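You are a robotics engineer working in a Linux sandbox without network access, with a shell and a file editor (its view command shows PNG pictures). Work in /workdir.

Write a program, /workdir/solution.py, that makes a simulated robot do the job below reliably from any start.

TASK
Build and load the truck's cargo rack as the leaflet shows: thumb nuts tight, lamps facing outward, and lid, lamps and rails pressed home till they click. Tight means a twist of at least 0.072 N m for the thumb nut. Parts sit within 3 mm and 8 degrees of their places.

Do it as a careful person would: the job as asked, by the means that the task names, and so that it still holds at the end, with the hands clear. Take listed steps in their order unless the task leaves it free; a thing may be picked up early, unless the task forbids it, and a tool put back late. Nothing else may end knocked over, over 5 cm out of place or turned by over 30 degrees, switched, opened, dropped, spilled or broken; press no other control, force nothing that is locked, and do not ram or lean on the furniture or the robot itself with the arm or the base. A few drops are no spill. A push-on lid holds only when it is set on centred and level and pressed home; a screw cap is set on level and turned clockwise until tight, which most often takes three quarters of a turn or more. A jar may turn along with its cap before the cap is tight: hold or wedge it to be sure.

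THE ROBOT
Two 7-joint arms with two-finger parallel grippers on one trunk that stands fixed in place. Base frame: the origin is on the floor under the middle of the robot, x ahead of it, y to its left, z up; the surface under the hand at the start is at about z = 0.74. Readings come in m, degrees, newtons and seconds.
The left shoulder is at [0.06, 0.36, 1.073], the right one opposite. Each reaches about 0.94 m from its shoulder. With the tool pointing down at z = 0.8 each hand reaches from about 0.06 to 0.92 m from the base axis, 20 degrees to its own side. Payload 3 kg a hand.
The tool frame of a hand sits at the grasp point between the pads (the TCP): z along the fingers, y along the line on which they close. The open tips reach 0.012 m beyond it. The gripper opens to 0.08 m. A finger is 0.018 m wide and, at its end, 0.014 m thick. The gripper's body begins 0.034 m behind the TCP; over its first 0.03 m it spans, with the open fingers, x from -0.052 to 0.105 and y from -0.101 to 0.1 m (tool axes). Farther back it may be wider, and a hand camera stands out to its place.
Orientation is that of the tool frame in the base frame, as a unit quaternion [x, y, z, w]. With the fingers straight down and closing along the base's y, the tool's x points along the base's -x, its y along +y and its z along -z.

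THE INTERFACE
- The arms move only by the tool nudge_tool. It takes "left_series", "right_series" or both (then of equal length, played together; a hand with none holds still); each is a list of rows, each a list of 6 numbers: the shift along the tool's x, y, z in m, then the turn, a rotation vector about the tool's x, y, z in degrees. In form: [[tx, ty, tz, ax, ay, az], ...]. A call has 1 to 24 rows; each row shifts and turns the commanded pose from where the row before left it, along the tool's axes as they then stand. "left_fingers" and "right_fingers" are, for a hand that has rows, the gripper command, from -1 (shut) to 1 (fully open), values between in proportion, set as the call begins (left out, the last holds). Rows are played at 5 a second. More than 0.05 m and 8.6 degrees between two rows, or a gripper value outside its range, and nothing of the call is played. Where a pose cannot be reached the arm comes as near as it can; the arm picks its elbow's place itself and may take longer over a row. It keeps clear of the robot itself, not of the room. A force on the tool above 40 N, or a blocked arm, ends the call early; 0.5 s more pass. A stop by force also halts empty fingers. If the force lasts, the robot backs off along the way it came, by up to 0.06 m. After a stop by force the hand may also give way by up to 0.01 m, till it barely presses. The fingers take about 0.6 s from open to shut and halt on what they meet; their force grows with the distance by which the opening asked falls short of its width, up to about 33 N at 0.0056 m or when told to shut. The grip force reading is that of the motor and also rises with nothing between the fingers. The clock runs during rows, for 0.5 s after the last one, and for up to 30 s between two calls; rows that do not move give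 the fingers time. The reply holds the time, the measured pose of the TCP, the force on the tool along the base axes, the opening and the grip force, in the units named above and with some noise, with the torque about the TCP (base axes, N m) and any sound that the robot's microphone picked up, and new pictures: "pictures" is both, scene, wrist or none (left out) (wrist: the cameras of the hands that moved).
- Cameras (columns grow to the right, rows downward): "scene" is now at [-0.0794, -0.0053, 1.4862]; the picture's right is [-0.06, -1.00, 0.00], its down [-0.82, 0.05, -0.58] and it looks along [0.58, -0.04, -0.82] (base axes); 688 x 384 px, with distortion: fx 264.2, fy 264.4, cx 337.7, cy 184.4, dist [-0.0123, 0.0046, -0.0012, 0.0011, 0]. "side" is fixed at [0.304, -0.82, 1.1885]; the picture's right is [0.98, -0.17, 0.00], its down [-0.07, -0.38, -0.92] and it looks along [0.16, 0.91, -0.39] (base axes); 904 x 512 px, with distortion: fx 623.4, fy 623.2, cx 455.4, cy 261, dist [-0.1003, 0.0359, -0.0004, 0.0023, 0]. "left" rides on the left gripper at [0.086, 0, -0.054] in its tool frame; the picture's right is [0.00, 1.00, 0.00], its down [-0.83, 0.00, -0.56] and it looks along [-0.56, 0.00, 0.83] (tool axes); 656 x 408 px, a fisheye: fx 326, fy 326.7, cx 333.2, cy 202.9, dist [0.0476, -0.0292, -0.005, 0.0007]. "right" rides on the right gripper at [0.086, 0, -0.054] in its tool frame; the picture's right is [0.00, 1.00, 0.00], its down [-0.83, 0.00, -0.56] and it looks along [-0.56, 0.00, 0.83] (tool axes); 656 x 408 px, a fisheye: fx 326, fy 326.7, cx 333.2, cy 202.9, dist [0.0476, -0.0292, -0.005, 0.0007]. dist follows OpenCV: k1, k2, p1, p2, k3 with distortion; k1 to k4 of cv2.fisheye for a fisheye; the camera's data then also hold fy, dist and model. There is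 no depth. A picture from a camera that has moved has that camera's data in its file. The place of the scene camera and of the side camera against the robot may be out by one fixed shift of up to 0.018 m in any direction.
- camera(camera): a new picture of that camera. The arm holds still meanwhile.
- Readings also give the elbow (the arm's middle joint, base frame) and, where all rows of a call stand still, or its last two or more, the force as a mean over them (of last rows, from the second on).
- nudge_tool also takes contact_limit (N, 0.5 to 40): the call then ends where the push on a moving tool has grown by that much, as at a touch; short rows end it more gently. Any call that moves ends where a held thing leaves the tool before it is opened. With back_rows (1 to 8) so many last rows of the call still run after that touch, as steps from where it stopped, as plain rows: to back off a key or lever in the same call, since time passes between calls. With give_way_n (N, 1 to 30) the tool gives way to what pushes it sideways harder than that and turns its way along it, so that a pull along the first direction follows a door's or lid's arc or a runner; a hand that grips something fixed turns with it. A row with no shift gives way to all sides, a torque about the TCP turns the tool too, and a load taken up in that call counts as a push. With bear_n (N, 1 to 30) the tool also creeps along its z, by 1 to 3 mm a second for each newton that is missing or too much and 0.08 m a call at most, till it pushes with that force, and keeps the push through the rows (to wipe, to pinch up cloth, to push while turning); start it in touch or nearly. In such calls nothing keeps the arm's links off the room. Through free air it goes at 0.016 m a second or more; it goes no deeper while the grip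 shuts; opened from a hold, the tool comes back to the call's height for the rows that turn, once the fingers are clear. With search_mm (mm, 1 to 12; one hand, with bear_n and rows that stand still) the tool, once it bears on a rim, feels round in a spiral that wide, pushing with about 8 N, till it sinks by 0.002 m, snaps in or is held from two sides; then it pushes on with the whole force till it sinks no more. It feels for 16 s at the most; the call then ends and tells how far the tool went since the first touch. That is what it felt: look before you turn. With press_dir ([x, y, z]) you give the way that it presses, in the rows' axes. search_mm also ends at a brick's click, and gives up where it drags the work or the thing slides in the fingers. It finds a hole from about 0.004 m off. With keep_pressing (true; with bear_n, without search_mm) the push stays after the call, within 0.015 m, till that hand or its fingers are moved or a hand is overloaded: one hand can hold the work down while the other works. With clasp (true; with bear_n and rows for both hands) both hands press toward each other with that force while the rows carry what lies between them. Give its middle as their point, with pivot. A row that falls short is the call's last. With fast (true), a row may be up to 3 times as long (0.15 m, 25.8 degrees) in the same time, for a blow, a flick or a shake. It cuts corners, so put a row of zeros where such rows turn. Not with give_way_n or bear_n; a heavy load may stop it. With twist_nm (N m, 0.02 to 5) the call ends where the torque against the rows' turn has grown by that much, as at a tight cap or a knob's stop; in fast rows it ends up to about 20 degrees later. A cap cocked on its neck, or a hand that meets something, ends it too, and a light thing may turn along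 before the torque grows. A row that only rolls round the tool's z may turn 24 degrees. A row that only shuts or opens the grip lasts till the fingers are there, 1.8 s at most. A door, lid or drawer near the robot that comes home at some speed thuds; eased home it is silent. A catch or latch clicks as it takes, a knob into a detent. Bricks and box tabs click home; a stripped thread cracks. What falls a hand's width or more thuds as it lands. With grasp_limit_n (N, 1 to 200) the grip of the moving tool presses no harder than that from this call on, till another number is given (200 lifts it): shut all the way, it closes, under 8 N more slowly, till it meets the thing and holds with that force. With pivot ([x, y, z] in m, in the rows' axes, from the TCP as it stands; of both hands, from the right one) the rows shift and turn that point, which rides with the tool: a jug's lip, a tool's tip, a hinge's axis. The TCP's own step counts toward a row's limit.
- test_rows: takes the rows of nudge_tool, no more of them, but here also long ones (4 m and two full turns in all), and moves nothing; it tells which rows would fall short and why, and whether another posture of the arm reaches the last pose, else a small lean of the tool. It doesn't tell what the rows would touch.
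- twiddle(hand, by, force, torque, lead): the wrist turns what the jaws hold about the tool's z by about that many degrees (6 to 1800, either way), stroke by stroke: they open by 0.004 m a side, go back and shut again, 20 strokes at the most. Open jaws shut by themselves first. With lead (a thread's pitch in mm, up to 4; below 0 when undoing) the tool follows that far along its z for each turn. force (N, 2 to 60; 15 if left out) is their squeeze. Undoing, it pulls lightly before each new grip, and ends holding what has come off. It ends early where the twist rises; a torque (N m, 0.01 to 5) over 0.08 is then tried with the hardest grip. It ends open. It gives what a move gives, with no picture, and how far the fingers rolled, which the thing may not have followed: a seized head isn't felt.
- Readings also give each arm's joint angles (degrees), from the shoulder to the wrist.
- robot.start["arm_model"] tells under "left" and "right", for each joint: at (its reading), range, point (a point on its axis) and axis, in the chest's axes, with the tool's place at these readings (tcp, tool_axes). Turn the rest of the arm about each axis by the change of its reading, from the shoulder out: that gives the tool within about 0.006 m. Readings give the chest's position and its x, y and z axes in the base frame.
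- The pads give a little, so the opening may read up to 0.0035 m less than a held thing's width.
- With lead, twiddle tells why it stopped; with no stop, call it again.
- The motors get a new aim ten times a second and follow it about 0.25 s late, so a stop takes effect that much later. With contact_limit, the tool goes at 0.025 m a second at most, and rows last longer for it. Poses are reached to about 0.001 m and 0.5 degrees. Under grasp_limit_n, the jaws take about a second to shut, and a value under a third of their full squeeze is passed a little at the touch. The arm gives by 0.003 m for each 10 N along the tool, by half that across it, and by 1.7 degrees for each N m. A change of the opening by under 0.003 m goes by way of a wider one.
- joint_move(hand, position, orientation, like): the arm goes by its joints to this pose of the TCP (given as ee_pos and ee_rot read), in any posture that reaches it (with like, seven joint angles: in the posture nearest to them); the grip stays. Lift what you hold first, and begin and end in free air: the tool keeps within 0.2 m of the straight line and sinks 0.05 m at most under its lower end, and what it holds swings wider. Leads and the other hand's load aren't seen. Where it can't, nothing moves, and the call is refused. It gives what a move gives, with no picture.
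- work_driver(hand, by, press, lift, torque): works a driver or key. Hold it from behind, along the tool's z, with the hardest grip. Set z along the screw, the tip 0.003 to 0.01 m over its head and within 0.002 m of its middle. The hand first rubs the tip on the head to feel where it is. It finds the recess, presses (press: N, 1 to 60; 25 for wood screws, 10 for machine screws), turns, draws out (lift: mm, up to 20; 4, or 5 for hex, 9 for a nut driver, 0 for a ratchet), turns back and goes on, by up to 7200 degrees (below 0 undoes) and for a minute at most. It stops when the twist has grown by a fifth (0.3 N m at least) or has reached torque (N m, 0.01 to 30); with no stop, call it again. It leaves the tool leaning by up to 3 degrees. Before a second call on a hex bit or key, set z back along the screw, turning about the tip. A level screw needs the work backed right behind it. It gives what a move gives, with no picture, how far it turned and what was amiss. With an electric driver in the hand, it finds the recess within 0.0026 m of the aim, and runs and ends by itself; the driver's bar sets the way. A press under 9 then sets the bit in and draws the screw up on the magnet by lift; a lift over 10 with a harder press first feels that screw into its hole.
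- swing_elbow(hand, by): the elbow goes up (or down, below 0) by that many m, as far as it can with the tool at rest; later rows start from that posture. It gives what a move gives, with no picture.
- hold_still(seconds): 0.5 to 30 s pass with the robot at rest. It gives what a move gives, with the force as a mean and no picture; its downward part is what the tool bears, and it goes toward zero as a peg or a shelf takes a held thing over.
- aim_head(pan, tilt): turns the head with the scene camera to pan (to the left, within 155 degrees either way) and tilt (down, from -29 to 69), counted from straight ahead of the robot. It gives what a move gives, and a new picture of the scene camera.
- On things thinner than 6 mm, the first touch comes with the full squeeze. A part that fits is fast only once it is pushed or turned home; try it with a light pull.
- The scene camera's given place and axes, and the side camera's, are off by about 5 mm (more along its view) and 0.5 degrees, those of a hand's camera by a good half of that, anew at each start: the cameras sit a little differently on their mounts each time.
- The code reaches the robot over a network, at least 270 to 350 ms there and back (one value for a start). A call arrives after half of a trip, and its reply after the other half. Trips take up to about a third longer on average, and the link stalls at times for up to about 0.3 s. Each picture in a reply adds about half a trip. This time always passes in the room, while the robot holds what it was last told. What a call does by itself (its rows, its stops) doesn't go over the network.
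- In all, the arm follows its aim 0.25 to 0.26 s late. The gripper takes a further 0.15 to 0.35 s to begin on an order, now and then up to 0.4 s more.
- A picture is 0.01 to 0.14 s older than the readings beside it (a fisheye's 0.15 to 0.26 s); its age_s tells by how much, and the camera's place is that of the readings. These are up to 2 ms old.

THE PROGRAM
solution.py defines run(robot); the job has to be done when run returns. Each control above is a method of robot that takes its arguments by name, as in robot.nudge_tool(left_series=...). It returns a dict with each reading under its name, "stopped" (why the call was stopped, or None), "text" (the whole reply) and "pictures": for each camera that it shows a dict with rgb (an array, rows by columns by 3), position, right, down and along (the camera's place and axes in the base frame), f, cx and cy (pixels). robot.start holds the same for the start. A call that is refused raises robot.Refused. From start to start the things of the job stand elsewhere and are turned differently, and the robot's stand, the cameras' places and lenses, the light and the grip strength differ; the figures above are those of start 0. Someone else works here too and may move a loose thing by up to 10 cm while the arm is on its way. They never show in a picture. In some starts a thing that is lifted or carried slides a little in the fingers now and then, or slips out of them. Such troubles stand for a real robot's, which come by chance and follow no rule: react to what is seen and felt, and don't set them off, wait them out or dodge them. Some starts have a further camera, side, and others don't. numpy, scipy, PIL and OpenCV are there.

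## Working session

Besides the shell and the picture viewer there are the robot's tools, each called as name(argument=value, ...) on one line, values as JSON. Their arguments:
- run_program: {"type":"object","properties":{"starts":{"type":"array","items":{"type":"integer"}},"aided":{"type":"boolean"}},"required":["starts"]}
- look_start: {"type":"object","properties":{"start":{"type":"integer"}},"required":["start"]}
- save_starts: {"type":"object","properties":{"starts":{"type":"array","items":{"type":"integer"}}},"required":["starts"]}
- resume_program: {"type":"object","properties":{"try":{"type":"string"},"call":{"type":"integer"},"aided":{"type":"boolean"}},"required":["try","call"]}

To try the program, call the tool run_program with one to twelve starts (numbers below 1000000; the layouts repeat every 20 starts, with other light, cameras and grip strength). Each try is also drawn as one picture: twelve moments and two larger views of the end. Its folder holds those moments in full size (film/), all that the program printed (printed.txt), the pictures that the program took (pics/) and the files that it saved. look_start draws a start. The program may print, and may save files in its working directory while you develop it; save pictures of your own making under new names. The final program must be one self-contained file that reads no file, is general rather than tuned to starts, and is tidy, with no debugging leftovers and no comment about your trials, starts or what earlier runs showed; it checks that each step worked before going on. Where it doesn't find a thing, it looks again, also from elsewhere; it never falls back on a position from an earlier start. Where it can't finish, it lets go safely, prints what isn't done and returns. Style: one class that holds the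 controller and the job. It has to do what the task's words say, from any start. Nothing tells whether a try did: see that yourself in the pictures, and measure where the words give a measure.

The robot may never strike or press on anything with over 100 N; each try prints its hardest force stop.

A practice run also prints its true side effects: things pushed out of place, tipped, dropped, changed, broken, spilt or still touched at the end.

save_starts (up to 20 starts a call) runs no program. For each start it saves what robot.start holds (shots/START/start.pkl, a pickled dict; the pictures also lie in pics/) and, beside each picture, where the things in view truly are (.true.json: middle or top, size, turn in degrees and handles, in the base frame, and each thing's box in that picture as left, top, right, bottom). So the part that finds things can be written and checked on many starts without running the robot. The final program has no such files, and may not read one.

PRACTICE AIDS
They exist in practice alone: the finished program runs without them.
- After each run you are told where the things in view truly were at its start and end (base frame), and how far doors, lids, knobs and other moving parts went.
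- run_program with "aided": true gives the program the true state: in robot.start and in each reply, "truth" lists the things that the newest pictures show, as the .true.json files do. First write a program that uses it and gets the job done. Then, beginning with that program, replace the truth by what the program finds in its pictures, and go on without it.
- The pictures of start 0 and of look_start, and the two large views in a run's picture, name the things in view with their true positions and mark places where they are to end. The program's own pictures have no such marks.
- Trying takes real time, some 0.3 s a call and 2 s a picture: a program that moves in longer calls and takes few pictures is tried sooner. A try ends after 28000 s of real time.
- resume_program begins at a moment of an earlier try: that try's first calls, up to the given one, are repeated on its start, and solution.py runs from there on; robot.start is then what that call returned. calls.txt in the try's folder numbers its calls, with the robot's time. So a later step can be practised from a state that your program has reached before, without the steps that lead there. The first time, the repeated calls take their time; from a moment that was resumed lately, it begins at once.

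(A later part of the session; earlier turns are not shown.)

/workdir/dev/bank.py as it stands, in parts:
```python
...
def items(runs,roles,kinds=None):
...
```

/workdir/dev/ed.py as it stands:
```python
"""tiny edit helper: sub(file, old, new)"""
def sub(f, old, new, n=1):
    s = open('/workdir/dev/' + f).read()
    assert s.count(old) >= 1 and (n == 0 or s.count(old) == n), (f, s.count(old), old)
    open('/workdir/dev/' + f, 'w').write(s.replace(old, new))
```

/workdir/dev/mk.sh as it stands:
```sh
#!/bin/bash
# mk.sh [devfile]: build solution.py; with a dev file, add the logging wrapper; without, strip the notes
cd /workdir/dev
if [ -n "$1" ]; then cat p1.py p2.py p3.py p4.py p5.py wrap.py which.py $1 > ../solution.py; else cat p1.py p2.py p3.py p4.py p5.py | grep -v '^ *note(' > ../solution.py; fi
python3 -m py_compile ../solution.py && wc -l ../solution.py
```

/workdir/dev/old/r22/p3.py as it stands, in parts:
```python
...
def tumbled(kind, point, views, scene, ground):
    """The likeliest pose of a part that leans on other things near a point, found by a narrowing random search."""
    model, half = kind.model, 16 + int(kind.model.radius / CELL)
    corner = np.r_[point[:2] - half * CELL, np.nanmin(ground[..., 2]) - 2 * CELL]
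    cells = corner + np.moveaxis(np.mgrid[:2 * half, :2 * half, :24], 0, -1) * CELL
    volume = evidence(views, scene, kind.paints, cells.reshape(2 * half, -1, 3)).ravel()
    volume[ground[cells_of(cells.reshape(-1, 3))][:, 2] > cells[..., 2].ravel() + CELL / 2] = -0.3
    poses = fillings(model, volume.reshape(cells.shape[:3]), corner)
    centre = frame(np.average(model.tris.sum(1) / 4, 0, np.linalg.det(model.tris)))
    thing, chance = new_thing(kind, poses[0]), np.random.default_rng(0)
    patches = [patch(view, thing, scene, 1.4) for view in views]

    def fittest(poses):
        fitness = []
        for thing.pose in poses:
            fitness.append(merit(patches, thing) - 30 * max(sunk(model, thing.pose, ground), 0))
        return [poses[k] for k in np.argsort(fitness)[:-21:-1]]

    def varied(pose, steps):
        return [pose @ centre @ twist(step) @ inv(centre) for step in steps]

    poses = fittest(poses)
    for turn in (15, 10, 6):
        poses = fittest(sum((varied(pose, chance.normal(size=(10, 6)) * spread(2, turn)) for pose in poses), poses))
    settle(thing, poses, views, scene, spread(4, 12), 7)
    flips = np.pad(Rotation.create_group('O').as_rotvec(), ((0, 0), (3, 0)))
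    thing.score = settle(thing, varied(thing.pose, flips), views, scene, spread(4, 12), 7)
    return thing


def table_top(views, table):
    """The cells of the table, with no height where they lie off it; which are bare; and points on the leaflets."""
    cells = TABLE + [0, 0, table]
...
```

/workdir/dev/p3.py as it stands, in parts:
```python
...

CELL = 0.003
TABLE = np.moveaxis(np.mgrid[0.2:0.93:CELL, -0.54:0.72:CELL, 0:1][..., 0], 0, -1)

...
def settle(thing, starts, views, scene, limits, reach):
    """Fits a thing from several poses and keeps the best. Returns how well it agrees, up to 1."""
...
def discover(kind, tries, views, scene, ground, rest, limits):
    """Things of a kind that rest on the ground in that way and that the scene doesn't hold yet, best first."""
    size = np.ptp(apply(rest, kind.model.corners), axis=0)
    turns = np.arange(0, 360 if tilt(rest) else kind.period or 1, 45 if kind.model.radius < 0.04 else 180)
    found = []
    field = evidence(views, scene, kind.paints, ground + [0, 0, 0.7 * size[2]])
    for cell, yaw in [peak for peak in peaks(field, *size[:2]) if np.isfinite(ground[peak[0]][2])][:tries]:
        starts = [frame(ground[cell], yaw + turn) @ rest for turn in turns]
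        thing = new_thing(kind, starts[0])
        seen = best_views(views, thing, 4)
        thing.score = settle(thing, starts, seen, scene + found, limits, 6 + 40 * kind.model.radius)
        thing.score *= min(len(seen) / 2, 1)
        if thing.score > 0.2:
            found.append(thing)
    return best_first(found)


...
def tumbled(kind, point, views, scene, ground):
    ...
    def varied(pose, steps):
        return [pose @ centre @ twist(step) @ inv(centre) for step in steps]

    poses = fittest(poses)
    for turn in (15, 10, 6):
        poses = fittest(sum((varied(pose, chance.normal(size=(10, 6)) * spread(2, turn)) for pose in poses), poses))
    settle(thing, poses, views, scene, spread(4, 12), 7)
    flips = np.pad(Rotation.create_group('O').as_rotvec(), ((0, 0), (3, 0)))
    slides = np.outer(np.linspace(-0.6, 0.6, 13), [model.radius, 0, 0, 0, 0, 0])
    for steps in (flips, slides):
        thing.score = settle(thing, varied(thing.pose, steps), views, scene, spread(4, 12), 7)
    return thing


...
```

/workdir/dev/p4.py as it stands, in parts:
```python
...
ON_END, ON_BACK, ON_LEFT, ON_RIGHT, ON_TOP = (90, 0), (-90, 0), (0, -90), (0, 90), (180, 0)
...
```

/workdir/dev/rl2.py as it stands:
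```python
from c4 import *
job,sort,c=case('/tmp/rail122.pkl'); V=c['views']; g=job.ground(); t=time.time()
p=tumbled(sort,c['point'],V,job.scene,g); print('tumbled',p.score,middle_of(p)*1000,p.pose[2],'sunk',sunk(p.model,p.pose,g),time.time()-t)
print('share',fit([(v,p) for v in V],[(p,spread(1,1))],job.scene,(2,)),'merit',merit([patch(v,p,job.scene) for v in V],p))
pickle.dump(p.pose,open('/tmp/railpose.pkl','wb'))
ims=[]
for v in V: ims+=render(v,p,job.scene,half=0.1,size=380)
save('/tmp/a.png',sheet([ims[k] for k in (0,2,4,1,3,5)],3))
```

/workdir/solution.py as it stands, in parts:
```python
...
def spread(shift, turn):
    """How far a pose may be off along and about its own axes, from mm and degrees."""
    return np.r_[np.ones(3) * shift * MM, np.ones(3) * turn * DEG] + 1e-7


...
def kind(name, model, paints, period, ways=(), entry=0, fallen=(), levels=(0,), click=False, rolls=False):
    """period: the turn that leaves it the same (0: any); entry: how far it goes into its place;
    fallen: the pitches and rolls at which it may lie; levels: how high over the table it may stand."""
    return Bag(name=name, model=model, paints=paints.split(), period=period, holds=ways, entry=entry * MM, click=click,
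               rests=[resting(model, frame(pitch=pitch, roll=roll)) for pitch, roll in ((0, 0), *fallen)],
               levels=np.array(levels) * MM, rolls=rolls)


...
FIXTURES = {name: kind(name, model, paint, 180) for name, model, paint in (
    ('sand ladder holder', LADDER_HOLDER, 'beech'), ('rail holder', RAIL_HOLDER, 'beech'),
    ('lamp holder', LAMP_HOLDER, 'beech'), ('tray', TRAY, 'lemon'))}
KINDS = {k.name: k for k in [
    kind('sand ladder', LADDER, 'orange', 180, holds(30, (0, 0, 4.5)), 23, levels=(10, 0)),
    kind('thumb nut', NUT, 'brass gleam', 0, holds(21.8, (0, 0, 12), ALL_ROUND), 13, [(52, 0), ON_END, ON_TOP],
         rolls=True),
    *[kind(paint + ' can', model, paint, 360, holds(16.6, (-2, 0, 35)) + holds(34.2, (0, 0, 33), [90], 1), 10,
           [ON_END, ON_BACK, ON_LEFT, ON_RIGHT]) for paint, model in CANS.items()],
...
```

```bash
cd /workdir/dev; export OMP_NUM_THREADS=1 OPENBLAS_NUM_THREADS=1; python3 - <<'E'
from ed import sub
sub('p3.py',"""    slides = np.outer(np.linspace(-0.6, 0.6, 13), [model.radius, 0, 0, 0, 0, 0])
    for steps in (flips, slides):
        thing.score = settle(thing, varied(thing.pose, steps), views, scene, spread(4, 12), 7)
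    return thing
""","""    thing.score = settle(thing, varied(thing.pose, flips), views, scene, spread(4, 12), 7)
    if model.radius > LONG:
        slides = np.outer(np.linspace(-0.6, 0.6, 13), [model.radius, 0, 0, 0, 0, 0])
        thing.score = settle(thing, varied(thing.pose, slides), views, scene, spread(4, 12), 7)
    return thing
""")
sub('p3.py',"45 if kind.model.radius < 0.04 else 180)","180 if kind.model.radius > LONG else 45)")
sub('p3.py',"CELL = 0.003\n","LONG = 0.04     # the radius from which a thing shows its heading by its outline, but fits loosely along itself\nCELL = 0.003\n")
E
python3 - <<'E'
from dv import *
print({k:round(v.model.radius,4) for k,v in {**KINDS,**FIXTURES}.items()})
E
python3 rl2.py; ./mk.sh; python3 lint.py; sed -n 1,415p ../solution.py
```

```text
{'sand ladder': np.float64(0.0529), 'thumb nut': np.float64(0.0136), 'blue can': np.float64(0.03), 'green can': np.float64(0.03), 'red can': np.float64(0.03), 'cool box': np.float64(0.0339), 'lid': np.float64(0.0331), 'gas bottle': np.float64(0.0263), 'extinguisher': np.float64(0.0241), 'rail': np.float64(0.0806), 'lamp': np.float64(0.0184), 'tool chest': np.float64(0.0266), 'sand ladder holder': np.float64(0.0548), 'rail holder': np.float64(0.0898), 'lamp holder': np.float64(0.0599), 'tray': np.float64(0.097)}
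tumbled 0.3330581955648232 [701.53 105.91 757.71] [-0.   -0.6  -0.8   0.77] sunk -0.001405695033215415 43.62112903594971
share 0.45837959054318034 merit 0.21626817
1890 ../solution.py
unused method __init__
attrs never read []
undefined []
"""Builds and loads the model truck's cargo rack.

Every thing has a small solid model. The models are matched against the pictures of the hand
cameras to find the things, to measure how a part sits in the fingers, and to check the result.
Poses are 4 x 4 matrices in metres; the models are written in millimetres.
"""
from itertools import product
from types import SimpleNamespace as Bag

import cv2
import numpy as np
from numpy.linalg import inv, norm
from scipy import ndimage
from scipy.spatial.transform import Rotation

MM = 0.001
DEG = np.pi / 180


# ---------------------------------------------------------------- poses

def frame(at=(0, 0, 0), yaw=0.0, pitch=0.0, roll=0.0):
    pose = np.eye(4)
    pose[:3, :3] = Rotation.from_euler('ZYX', [yaw, pitch, roll], degrees=True).as_matrix()
    pose[:3, 3] = at
    return pose


def apply(pose, points):
    return np.asarray(points) @ pose[:3, :3].T + pose[:3, 3]


def twist(six):
    pose = frame(six[:3])
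    pose[:3, :3] = Rotation.from_rotvec(six[3:]).as_matrix()
    return pose


def untwist(pose):
    return np.r_[pose[:3, 3], Rotation.from_matrix(pose[:3, :3]).as_rotvec()]


def unit(v):
    return v / (norm(v, axis=-1, keepdims=True) + 1e-12)


def heading(pose):
    return np.arctan2(pose[1, 0], pose[0, 0]) / DEG


def tilt(pose):
    return np.arctan2(norm(pose[2, :2]), pose[2, 2]) / DEG


def raised(pose, by):
    return frame((0, 0, by)) @ pose


def spread(shift, turn):
    """How far a pose may be off along and about its own axes, from mm and degrees."""
    return np.r_[np.ones(3) * shift * MM, np.ones(3) * turn * DEG] + 1e-7


# ---------------------------------------------------------------- solid models

# Colours as multiples of the table's colour, for a face that looks up.
PAINTS = dict(
    wood=(1, 1, 1), grey=(0.55, 0.67, 0.93), black=(0.35, 0.39, 0.48), steel=(1.0, 1.15, 1.4),
    white=(1.45, 1.66, 2.08), tan=(1.27, 1.32, 1.36), orange=(1.45, 0.92, 0.52), brass=(0.97, 0.85, 0.4),
    yellow=(1.15, 1.1, 0.35), lens=(1.4, 1.36, 0.88), red=(1.0, 0.36, 0.41), green=(0.39, 0.76, 0.56),
    blue=(0.35, 0.57, 1.22), teal=(0.3, 0.72, 0.9), gloom=(0.13, 0.42, 0.56), finger=(1.25, 1.5, 1.9),
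    rubber=(0.42, 0.48, 0.58), gleam=(1.9, 1.85, 0.95), beech=(1.18, 1.1, 0.95), lemon=(1.35, 1.32, 0.45))
COLOURS = np.array(list(PAINTS.values()), np.float32)
BLACK, BRASS = (list(PAINTS).index(paint) for paint in ('black', 'brass'))


def rect(w, d, z, r=0.0):
    corners = np.array([[1, 1], [-1, 1], [-1, -1], [1, -1]]) * [w / 2 - r, d / 2 - r]
    arc = np.linspace(0, 90, 4) * DEG if r else np.zeros(1)
    return np.array([[x + r * np.cos(a + k * np.pi / 2), y + r * np.sin(a + k * np.pi / 2), z]
                     for k, (x, y) in enumerate(corners) for a in arc])


def disc(d, z, n=16):
    a = np.arange(n) * 2 * np.pi / n
    r = d / (1 + np.cos(np.pi / n))
    return np.c_[r * np.cos(a), r * np.sin(a), np.full(n, z)]


def loft(paint, rings, at=(0, 0, 0), lining=None, **turn):
    """A solid through a stack of rings: its triangles, and its edges with the normals beside them.
    The lining is the paint between the last two rings."""
    v = apply(frame(at, **turn), np.array(rings, float)) * MM
    w = np.roll(v, -1, 1)
    n = v.shape[1]
    sides = unit(np.cross(w[:-1] - v[:-1] + w[1:] - v[1:], v[1:] - v[:-1] + w[1:] - w[:-1]))
    ends = unit(np.cross(v[[0, -1]], w[[0, -1]]).sum(1)) * [[-1], [1]]
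    faces = np.concatenate([np.tile(ends[0], (1, n, 1)), sides, np.tile(ends[1], (1, n, 1))])
    edges = np.concatenate([np.stack([v, w, faces[:-1], faces[1:]], 2).reshape(-1, 4, 3),
                            np.stack([v[:-1], v[1:], np.roll(sides, 1, 1), sides], 2).reshape(-1, 4, 3)])
    low, high = (np.tile(v[k].mean(0), (n, 1)) for k in (0, -1))
    tris = np.concatenate([np.stack([v[:-1], w[:-1], w[1:]], 2).reshape(-1, 3, 3),
                           np.stack([v[:-1], w[1:], v[1:]], 2).reshape(-1, 3, 3),
                           np.stack([low, w[0], v[0]], 1), np.stack([high, v[-1], w[-1]], 1)])
    bands = ([paint] * (len(v) - 2) + [lining or paint]) * 2 + [paint, lining or paint]
    return Bag(edges=edges, tris=tris, paint=np.repeat([list(PAINTS).index(name) for name in bands], n))


def block(paint, w, d, z0, z1, at=(0, 0, 0), r=0.0):
    return loft(paint, [rect(w, d, z0, r), rect(w, d, z1, r)], at)


def casket(paint, w, d, z0, z1, r, bevel):
    return loft(paint, [rect(w - 2 * inset, d - 2 * inset, z, r - inset / 2)
                        for inset, z in ((bevel, z0), (0, z0 + bevel), (0, z1 - bevel), (bevel, z1))])


def lathe(paint, profile, at=(0, 0, 0), **turn):
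    return loft(paint, [disc(d, z) for d, z in profile], at, **turn)


def plate(paint, profile, thick, at=(0, 0, 0), **turn):
    """A profile in x and z, as thick as given along y."""
    return loft(paint, [[(x, z, y) for x, z in profile] for y in (-thick / 2, thick / 2)], at, roll=90, **turn)


def pocket(paint, size, height, wall, at):
    """A socket with a lead-in: round for one measure, else oblong."""
    shape = disc if len(size) == 1 else rect
    return loft(paint, [shape(*(s - 2 * inset for s in size), z) for inset, z in
                        ((0, 0), (0, height), (wall - 1, height), (wall, height - 1.5), (wall, 0))], at)


def placed(solid, pose):
    return Bag(edges=solid.edges @ pose[:3, :3].T + np.outer([1, 1, 0, 0], pose[:3, 3]),
               tris=apply(pose, solid.tris), paint=solid.paint)


def join(*solids):
    model = Bag(**{k: np.concatenate([getattr(s, k) for s in solids]) for k in ('edges', 'tris', 'paint')})
    model.normals = unit(np.cross(model.tris[:, 1] - model.tris[:, 0], model.tris[:, 2] - model.tris[:, 0]))
    model.crease = (model.edges[:, 2] * model.edges[:, 3]).sum(1) < 0.75
    model.corners = np.unique(model.tris.reshape(-1, 3), axis=0)
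    model.middle = (model.corners.min(0) + model.corners.max(0)) / 2
    model.radius = norm(model.corners - model.middle, axis=1).max()
    return model


def skin(model):
    """Points all over a model, one to two square millimetres."""
    a, b, c = model.tris.transpose(1, 0, 2) / MM
    chance = np.random.default_rng(0)
    faces = np.repeat(model.tris, chance.poisson(norm(np.cross(b - a, c - a), axis=1) / 4), 0)
    return np.einsum('ni,nij->nj', chance.dirichlet((1, 1, 1), len(faces)), faces)


TOP = 14
STUDS = [(-50, 33), (22, 33)]
CAN_PLACES = dict(blue=(-96, 38), green=(-96, 0), red=(-96, -38))
BOX_PLACE, CHEST_PLACE, BOTTLE_PLACE, EXTINGUISHER_PLACE = (-32, -31), (70, 28), (30, -33), (72, -33)
LAMP_PLACES = [(110, y) for y in (51, 17, -17, -51)]
RAIL_PLACES = [(-6, 70), (-6, -70)]

DECK = join(
    block('grey', 244, 156, 8, TOP, r=9), block('grey', 100, 60, 0, 8),
    *[pocket('grey', (40.9, 22.8), 10, 2.3, (*at, TOP)) for at in CAN_PLACES.values()],
    pocket('grey', (59.4, 39.2), 5.6, 2.3, (*BOX_PLACE, TOP)),
    pocket('grey', (27.2, 49.3), 5.7, 2.4, (*CHEST_PLACE, TOP)),
    pocket('grey', (31.5,), 8, 2.6, (*BOTTLE_PLACE, TOP)),
    pocket('grey', (19.6,), 11.4, 2.6, (*EXTINGUISHER_PLACE, TOP)),
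    *[pocket('grey', (12.6, 12.6), 9.5, 2.7, (*at, TOP)) for at in LAMP_PLACES],
    *[pocket('grey', (12,), 9.5, 2.9, (x + end, y, TOP)) for x, y in RAIL_PLACES for end in (-75, 75)],
    *[lathe('grey', [(11.8, 0), (11.8, 8)], (*at, TOP)) for at in STUDS],
    *[lathe('steel', [(4.9, 8), (4.9, 30), (3.4, 31)], (*at, TOP)) for at in STUDS])
LADDER = join(block('orange', 104.2, 30.1, 0, 5, r=6),
              *[lathe('black', [(6.3, 4), (6.3, 5.05)], (x, 0, 0)) for x in (-36, 36)])
NUT = join(lathe('brass', [(13, 0), (13, 5.7), (21.8, 5.7), (21.8, 16)]), lathe('black', [(5.6, 15), (5.6, 16.05)]))
CANS = {paint: join(
    plate(paint, [(-17.1, 0), (17.1, 0), (17.1, 35.4), (8.4, 39.6), (-17.1, 39.6)], 16.6),
    *[plate(paint, [(-14.5, 39.6), (7, 39.6), (3.8, 46), (-13.1, 46)], 1.8, (0, y, 0)) for y in (-5, 0, 5)],
    lathe('black', [(6.9, 0), (6.9, 3.6)], (12.7, 0, 38.3), pitch=38)) for paint in CAN_PLACES}
BOX = join(loft('teal', [rect(53.6, 33.6, 0, 3.4), rect(53.6, 33.6, 30.2, 3.4),
                         rect(49, 29, 30.2, 1.7), rect(49, 29, 2, 1.7)], lining='gloom'),
           *[block('white', 1.6, 15, 19.5, 22, (x, 0, 0)) for x in (-27.2, 27.2)])
LID = join(casket('white', 56, 36.2, 7.4, 15, 2.5, 0.7), block('white', 42, 24, 0, 7.4))
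CHEST = join(
    casket('tan', 21.8, 43.6, 0, 21.7, 1.6, 0.8), block('black', 21.9, 43.7, 14.75, 15.25, r=1.6),
    *[block('steel', 22.8, 4, 11.6, 17.8, (0, y, 0)) for y in (-12, 12)], block('black', 1.4, 15.4, 24, 25.4),
    *[loft('black', [rect(1.4, 1.4, 21.7) + [0, 8 * y, 0], rect(1.4, 1.4, 24.7) + [0, 7 * y, 0]]) for y in (-1, 1)])
BOTTLE = join(lathe('yellow', [(23, 0), (25.2, 1), (25.2, 31.7), (22, 37), (15.9, 39), (15.9, 47.2),
                               (12.9, 47.2), (12.9, 39)]))
CYLINDER = join(lathe('red', [(13.8, 0), (13.8, 15.7)]), lathe('white', [(13.8, 15.7), (13.8, 27)]),
                lathe('red', [(13.8, 27), (13.8, 33.8), (5.3, 40)]), lathe('steel', [(4.6, 40), (4.6, 44.5)]))
LEVER = join(loft('black', [rect(9.8, 2.8, z) for z in (44.5, 46, 46.1)], (-1, 0, 0), lining='rubber'))
EXTINGUISHER = join(CYLINDER, LEVER)
LAMP = join(
    lathe('black', [(12.4, -7), (20.4, -3.7), (20.4, 5.1)], (0, 0, 23.8), pitch=90),
    lathe('steel', [(20.6, 5.1), (20.6, 6.6)], (0, 0, 23.8), pitch=90),
    lathe('lens', [(17.5, 6.6), (17.5, 6.8)], (0, 0, 23.8), pitch=90),
    block('black', 5.7, 5.7, 0, 9), block('black', 9.5, 9.5, 9, 14))
RAIL = join(
    loft('black', [rect(157, 4.5, 27.5), rect(157.4, 6, 28.7), rect(157.4, 6, 35.3), rect(155, 3.5, 36.7)]),
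    block('black', 150, 4.4, 15.3, 18.5), *[block('black', 4.2, 4.4, 18.5, 27.5, (x, 0, 0)) for x in (-25, 25)],
    *[lathe('black', [(5.5, 0), (5.5, 9.8), (6.9, 9.8), (6.9, 27.5)], (x, 0, 0)) for x in (-75, 75)])
LADDER_HOLDER = join(*[block('beech', 8, 96, 0, 10, (x, 0, 0)) for x in (-22, 22)], block('beech', 36, 12, 0, 4))
RAIL_HOLDER = join(block('beech', 168, 62, 0, 5),
                   *[pocket('beech', (12.6,), 9.8, 2.9, (x, y, 5)) for x, y in product((-75, 75), (-22, 22))])
LAMP_HOLDER = join(block('beech', 87, 81, 0, 5),
                   *[pocket('beech', (12.8, 12.8), 9.5, 2.7, (x, y, 5)) for x, y in product((-28, 28), (-25, 25))])
TRAY = join(loft('lemon', [rect(148, 134, 0, 12), rect(150, 136, 26.5, 12), rect(145, 131, 26.5, 9.5),
                           rect(143, 129, 2, 9.5)]))

MOUNT = frame((0.086, 0, -0.054)) @ frame(pitch=-34.21) @ frame(yaw=90)


def hand_models(width):
    """The pads, and the rest of what a hand's own camera sees of it, in the tool frame."""
    y = width / MM / 2
    pads, rest = [], [block('finger', 46, 200, -90, -34)]
    for turn in (90, -90):
        for solids, paint, span in ((pads, 'rubber', (0, 9.6)), (rest, 'finger', (9.6, 14))):
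            solids.append(loft(paint, [rect(17.6, 17, y + k, 2) - [1.8, 0, 0] for k in span], pitch=90, yaw=turn))
        rest.append(plate('finger', [(y + 14, -34), (y + 27, -34), (y + 26, -24), (y + 14, -7), (y + 7.6, -7)],
                          18, yaw=turn))
    return join(*pads), join(*rest)


# ---------------------------------------------------------------- pictures

def features(colour):
    """Two measures of hue that shadows leave alone, and the brightness."""
    log = np.log(np.maximum(colour, 0.03))
    return np.stack([log[..., 0] - log[..., 1], log[..., 2] - log[..., 1], log.mean(-1)], -1)


def unlike(seen, expected):
    """From 0 for the same features to 1 for quite different ones."""
    off = (seen - expected) ** 2
    slack = 0.06 + 0.22 * norm(expected[..., :2], axis=-1)
    far = (off[..., 0] + off[..., 1]) / slack ** 2 + off[..., 2] / 0.25 ** 2
    return far / (far + 3)


def table_colour(rgb, hand):
    """The colour that the table has, or would have, at each pixel."""
    small = rgb[::4, ::4]
    hue = features(small)
    wooden = (abs(hue[..., 0] - 0.19) < 0.16) & (abs(hue[..., 1] + 0.3) < 0.2) & (hue[..., 2] > 3.7)
    if wooden.mean() > 0.03:
        hand.wood = np.median(small[wooden], 0)
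    hue = features(small / hand.wood)
    wooden = ((norm(hue[..., :2], axis=-1) < 0.08) & (abs(hue[..., 2]) < 0.7)).astype(np.float32)
    light, weight = (cv2.GaussianBlur(a, (0, 0), 9) for a in (wooden * hue[..., 2], wooden))
    return np.exp(cv2.resize(light / (weight + 0.02), rgb.shape[1::-1]))[..., None] * hand.wood


def view_of(reply, hand):
    """A hand camera's picture in multiples of the table's colour, with the tool's pose."""
    picture = reply['pictures'][hand.name]
    tool = frame(reply[hand.name + '_ee_pos'])
    axes = np.array([picture[k] for k in ('right', 'down', 'along')]).T
    tool[:3, :3] = Rotation.from_matrix(axes).as_matrix() @ MOUNT[:3, :3].T
    rgb = cv2.GaussianBlur(picture['rgb'].astype(np.float32) + 4, (0, 0), 0.7)
    return Bag(hand=hand, tool=tool, image=rgb / table_colour(rgb, hand), dist=picture['dist'],
               focal=np.array([picture['f'], picture['fy']]), centre=np.array([picture['cx'], picture['cy']]),
               shadow=1 - 0.45 * np.exp(-((tool[2, 3] - 0.78) / 0.13) ** 2),
               fingers=[Bag(kind=None, model=model, pose=np.eye(4), hand=hand)
                        for model in hand_models(reply[hand.name + '_gripper_width'])])


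def eye_pose(view):
    return view.tool @ view.hand.camera.pose


def seen_pose(view, thing):
    """A thing's pose in the camera's frame. The pose of a held thing counts from the tool."""
    return inv(view.hand.camera.pose if thing.hand is view.hand else eye_pose(view)) @ thing.pose


def pixels(view, points):
    r = np.hypot(points[..., 0], points[..., 1]) + 1e-12
    t = np.arctan2(r, points[..., 2])
    bend = np.polyval([*view.dist[::-1], 1], t * t)
    return points[..., :2] * (t * bend / r)[..., None] * view.focal + view.centre


def in_picture(view, uv, rim=4):
    rows, columns = view.image.shape[:2]
    return ((uv > rim) & (uv < [columns - rim, rows - rim])).all(-1) & (norm(uv - view.centre, axis=-1) < 330)


def sample(image, uv):
    uv = uv.astype(np.float32)
    return cv2.remap(image, uv[..., 0], uv[..., 1], cv2.INTER_LINEAR, borderMode=cv2.BORDER_REPLICATE)


def cast(model, eye, rays):
    """The first face that each unit ray from the eye meets, and how far off (infinite for none)."""
    face, depth = np.zeros(len(rays), int), np.full(len(rays), np.inf)
    front = np.flatnonzero(((eye - model.tris[:, 0]) * model.normals).sum(1) > 1e-6)
    tris = model.tris[front] - eye
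    corners = unit(tris)
    middle = unit(corners.sum(1))
    cone = (corners * middle[:, None]).sum(2).min(1) - 1e-6
    t, r = np.nonzero(middle.astype(np.float32) @ rays.T.astype(np.float32) > cone[:, None].astype(np.float32))
    weights = np.einsum('nij,ni->nj', inv(tris)[t], rays[r])
    inside = weights.min(1) > -1e-9
    t, r, far = t[inside], r[inside], 1 / weights[inside].sum(1)
    order = np.argsort(-far)
    face[r[order]], depth[r[order]] = front[t[order]], far[order]
    return face, depth


def trace(view, things, rays, behind=None):
    """The colour and the distance of what each ray of the camera should meet. Brass may gleam."""
    colour, depth = np.ones((len(rays), 3), np.float32), np.full(len(rays), np.inf)
    if behind:
        colour, depth = behind[0].copy(), behind[1].copy()
    up = eye_pose(view)[2, :3]
    for thing in things:
        pose, model = seen_pose(view, thing), thing.model
        middle = apply(pose, model.middle)
        near = np.flatnonzero((rays @ middle) ** 2 > middle @ middle - model.radius ** 2)
        if len(near):
            face, far = cast(model, inv(pose)[:3, 3], rays[near] @ pose[:3, :3])
            first = far < depth[near]
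            face, near = face[first], near[first]
            shade = 0.72 + 0.28 * np.maximum(model.normals[face] @ (up @ pose[:3, :3]), -0.3)
            if thing.kind and (thing.hand or thing.place is not None):
                shade[model.paint[face] != BLACK] *= view.shadow
            shiny = model.paint[face] == BRASS
            if shiny.any():
                light = sample(view.image, pixels(view, rays[None, near[shiny]]))[0].mean(1) / COLOURS[BRASS].mean()
                shade[shiny] = np.clip(light, shade[shiny], 2.3)
            colour[near], depth[near] = COLOURS[model.paint[face]] * shade[:, None], far[first]
    return colour, depth


def outline(model, eye, step):
    """Points along a model's contours and creases, and the directions of these lines."""
    a, b, left, right = model.edges.transpose(1, 0, 2)
    front = [((eye - a) * normal).sum(1) > 0 for normal in (left, right)]
    use = np.flatnonzero((front[0] != front[1]) | (front[0] & model.crease))
    along = unit(a - b)[use]
    run = np.cumsum(norm(a - b, axis=1)[use])
    marks = np.arange(step / 2, run[-1], max(step, run[-1] / 1500))
    k = np.searchsorted(run, marks)
    return b[use][k] + along[k] * (run[k] - marks)[:, None], along[k]


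def find_edges(image, uv, normal, change, reach):
    """How far along each normal the expected change of colour lies, and how strong it is."""
    s = np.arange(-reach - 1.5, reach + 1.51, 0.5)
    line = (sample(image, uv[:, None] + s[None, :, None] * normal[:, None]) * unit(change)[:, None]).sum(2)
    slope = line[:, 2:] - line[:, :-2]
    s, before, here, after = s[2:-2], slope[:, :-2], slope[:, 1:-1], slope[:, 2:]
    merit = np.where((here >= before) & (here > after), here, 0) * np.exp(-(s / reach) ** 2)
    k = np.arange(len(uv)), merit.argmax(1)
    fine = np.clip(0.25 * (before[k] - after[k]) / (before[k] - 2 * here[k] + after[k] - 1e-9), -0.25, 0.25)
    return s[k[1]] + fine, np.where(merit[k] > 0, here[k], 0)


def match(view, thing, scene, reach):
    """Compares a thing's edges with a picture: their shifts, and how poses would change them."""
    pose = seen_pose(view, thing)
    pixel = 1 / view.focal[0]
    points, along = outline(thing.model, inv(pose)[:3, 3], 2.5 * pixel * norm(apply(pose, thing.model.middle)))
    seen = apply(pose, points)
    across = np.cross(unit(seen), along @ pose[:3, :3].T)
    keep = in_picture(view, pixels(view, seen)) & (norm(across, axis=1) > 0.25)
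    points, seen, across = points[keep], seen[keep], unit(across[keep])
    rays = np.concatenate([unit(unit(seen) + k * pixel * across) for k in (-0.8, 0, 0.8)])
    others = [t for t in [*view.fingers, *scene] if t is not thing]
    colour, depth = trace(view, [thing, *others], rays)
    colour, depth = colour.reshape(3, -1, 3), depth.reshape(3, -1)
    change = colour[2] - colour[0]
    keep = (depth[1] > norm(seen, axis=1) - 0.8 * MM) & (norm(change, axis=1) > 0.1)
    if keep.sum() < 4:
        return None
    points, seen, across, change = points[keep], seen[keep], across[keep], change[keep]
    uv = pixels(view, seen)
    motion = np.stack([pixels(view, seen + 1e-5 * axis) - uv for axis in np.eye(3)], 1) / 1e-5
    tangent = np.einsum('ni,nij->nj', np.cross(across, unit(seen)), motion)
    normal = unit(tangent[:, ::-1] * [1, -1])
    normal *= np.sign(np.einsum('ni,nij,nj->n', across, motion, normal))[:, None]
    shift, strength = find_edges(view.image, uv, normal, change, reach)
    slope = np.einsum('nij,nj->ni', motion, normal)
    own = slope @ pose[:3, :3]
    contrast = norm(change, axis=1)
    worth = np.minimum(contrast / 0.5, 1)
    found = np.minimum(strength / (0.04 + 0.12 * contrast), 1) ** 2 / (1 + (shift / (0.4 * reach)) ** 2)
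    return Bag(shift=shift, worth=worth, weight=worth * found,
               by_thing=np.c_[own, np.cross(points, own)], by_camera=-np.c_[slope, np.cross(seen, slope)])


def fit(pairs, free, scene, reaches):
    """Moves the free things and cameras, each within its spread, till the edges of all pairs
    (view, thing) agree with the pictures. Returns the share of the edges that were found."""
    starts = [item.pose for item, _ in free]
    stiff = 1 / np.concatenate([limits for _, limits in free]) ** 2
    for reach in reaches:
        matrix = np.diag(stiff)
        pull = -stiff * np.concatenate([untwist(inv(s) @ item.pose) for s, (item, _) in zip(starts, free)])
        found, sought = 0, 1e-6
        for view, thing in pairs:
            m = match(view, thing, scene, reach)
            if m:
                slopes = np.hstack([m.by_thing * (item is thing) + m.by_camera * (item is view.hand.camera)
                                    for item, _ in free])
                matrix += slopes.T @ (slopes * m.weight[:, None])
                pull += slopes.T @ (m.weight * m.shift)
                found, sought = found + m.weight.sum(), sought + m.worth.sum()
        for (item, _), step in zip(free, np.linalg.solve(matrix, pull).reshape(-1, 6)):
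            item.pose = item.pose @ twist(step)
    return found / sought
```

```bash
cd /workdir/dev; mkdir -p old/r23 && cp p1.py p2.py p3.py p4.py p5.py ../solution.py old/r23/; grep -n "note(\|open(\|truth\|traceback\|pickle" ../solution.py; awk 'length>120' ../solution.py | wc -l
md5sum ../solution.py
```

```text
0
bf6c15c5cae83de601b978f73236d216  ../solution.py
```

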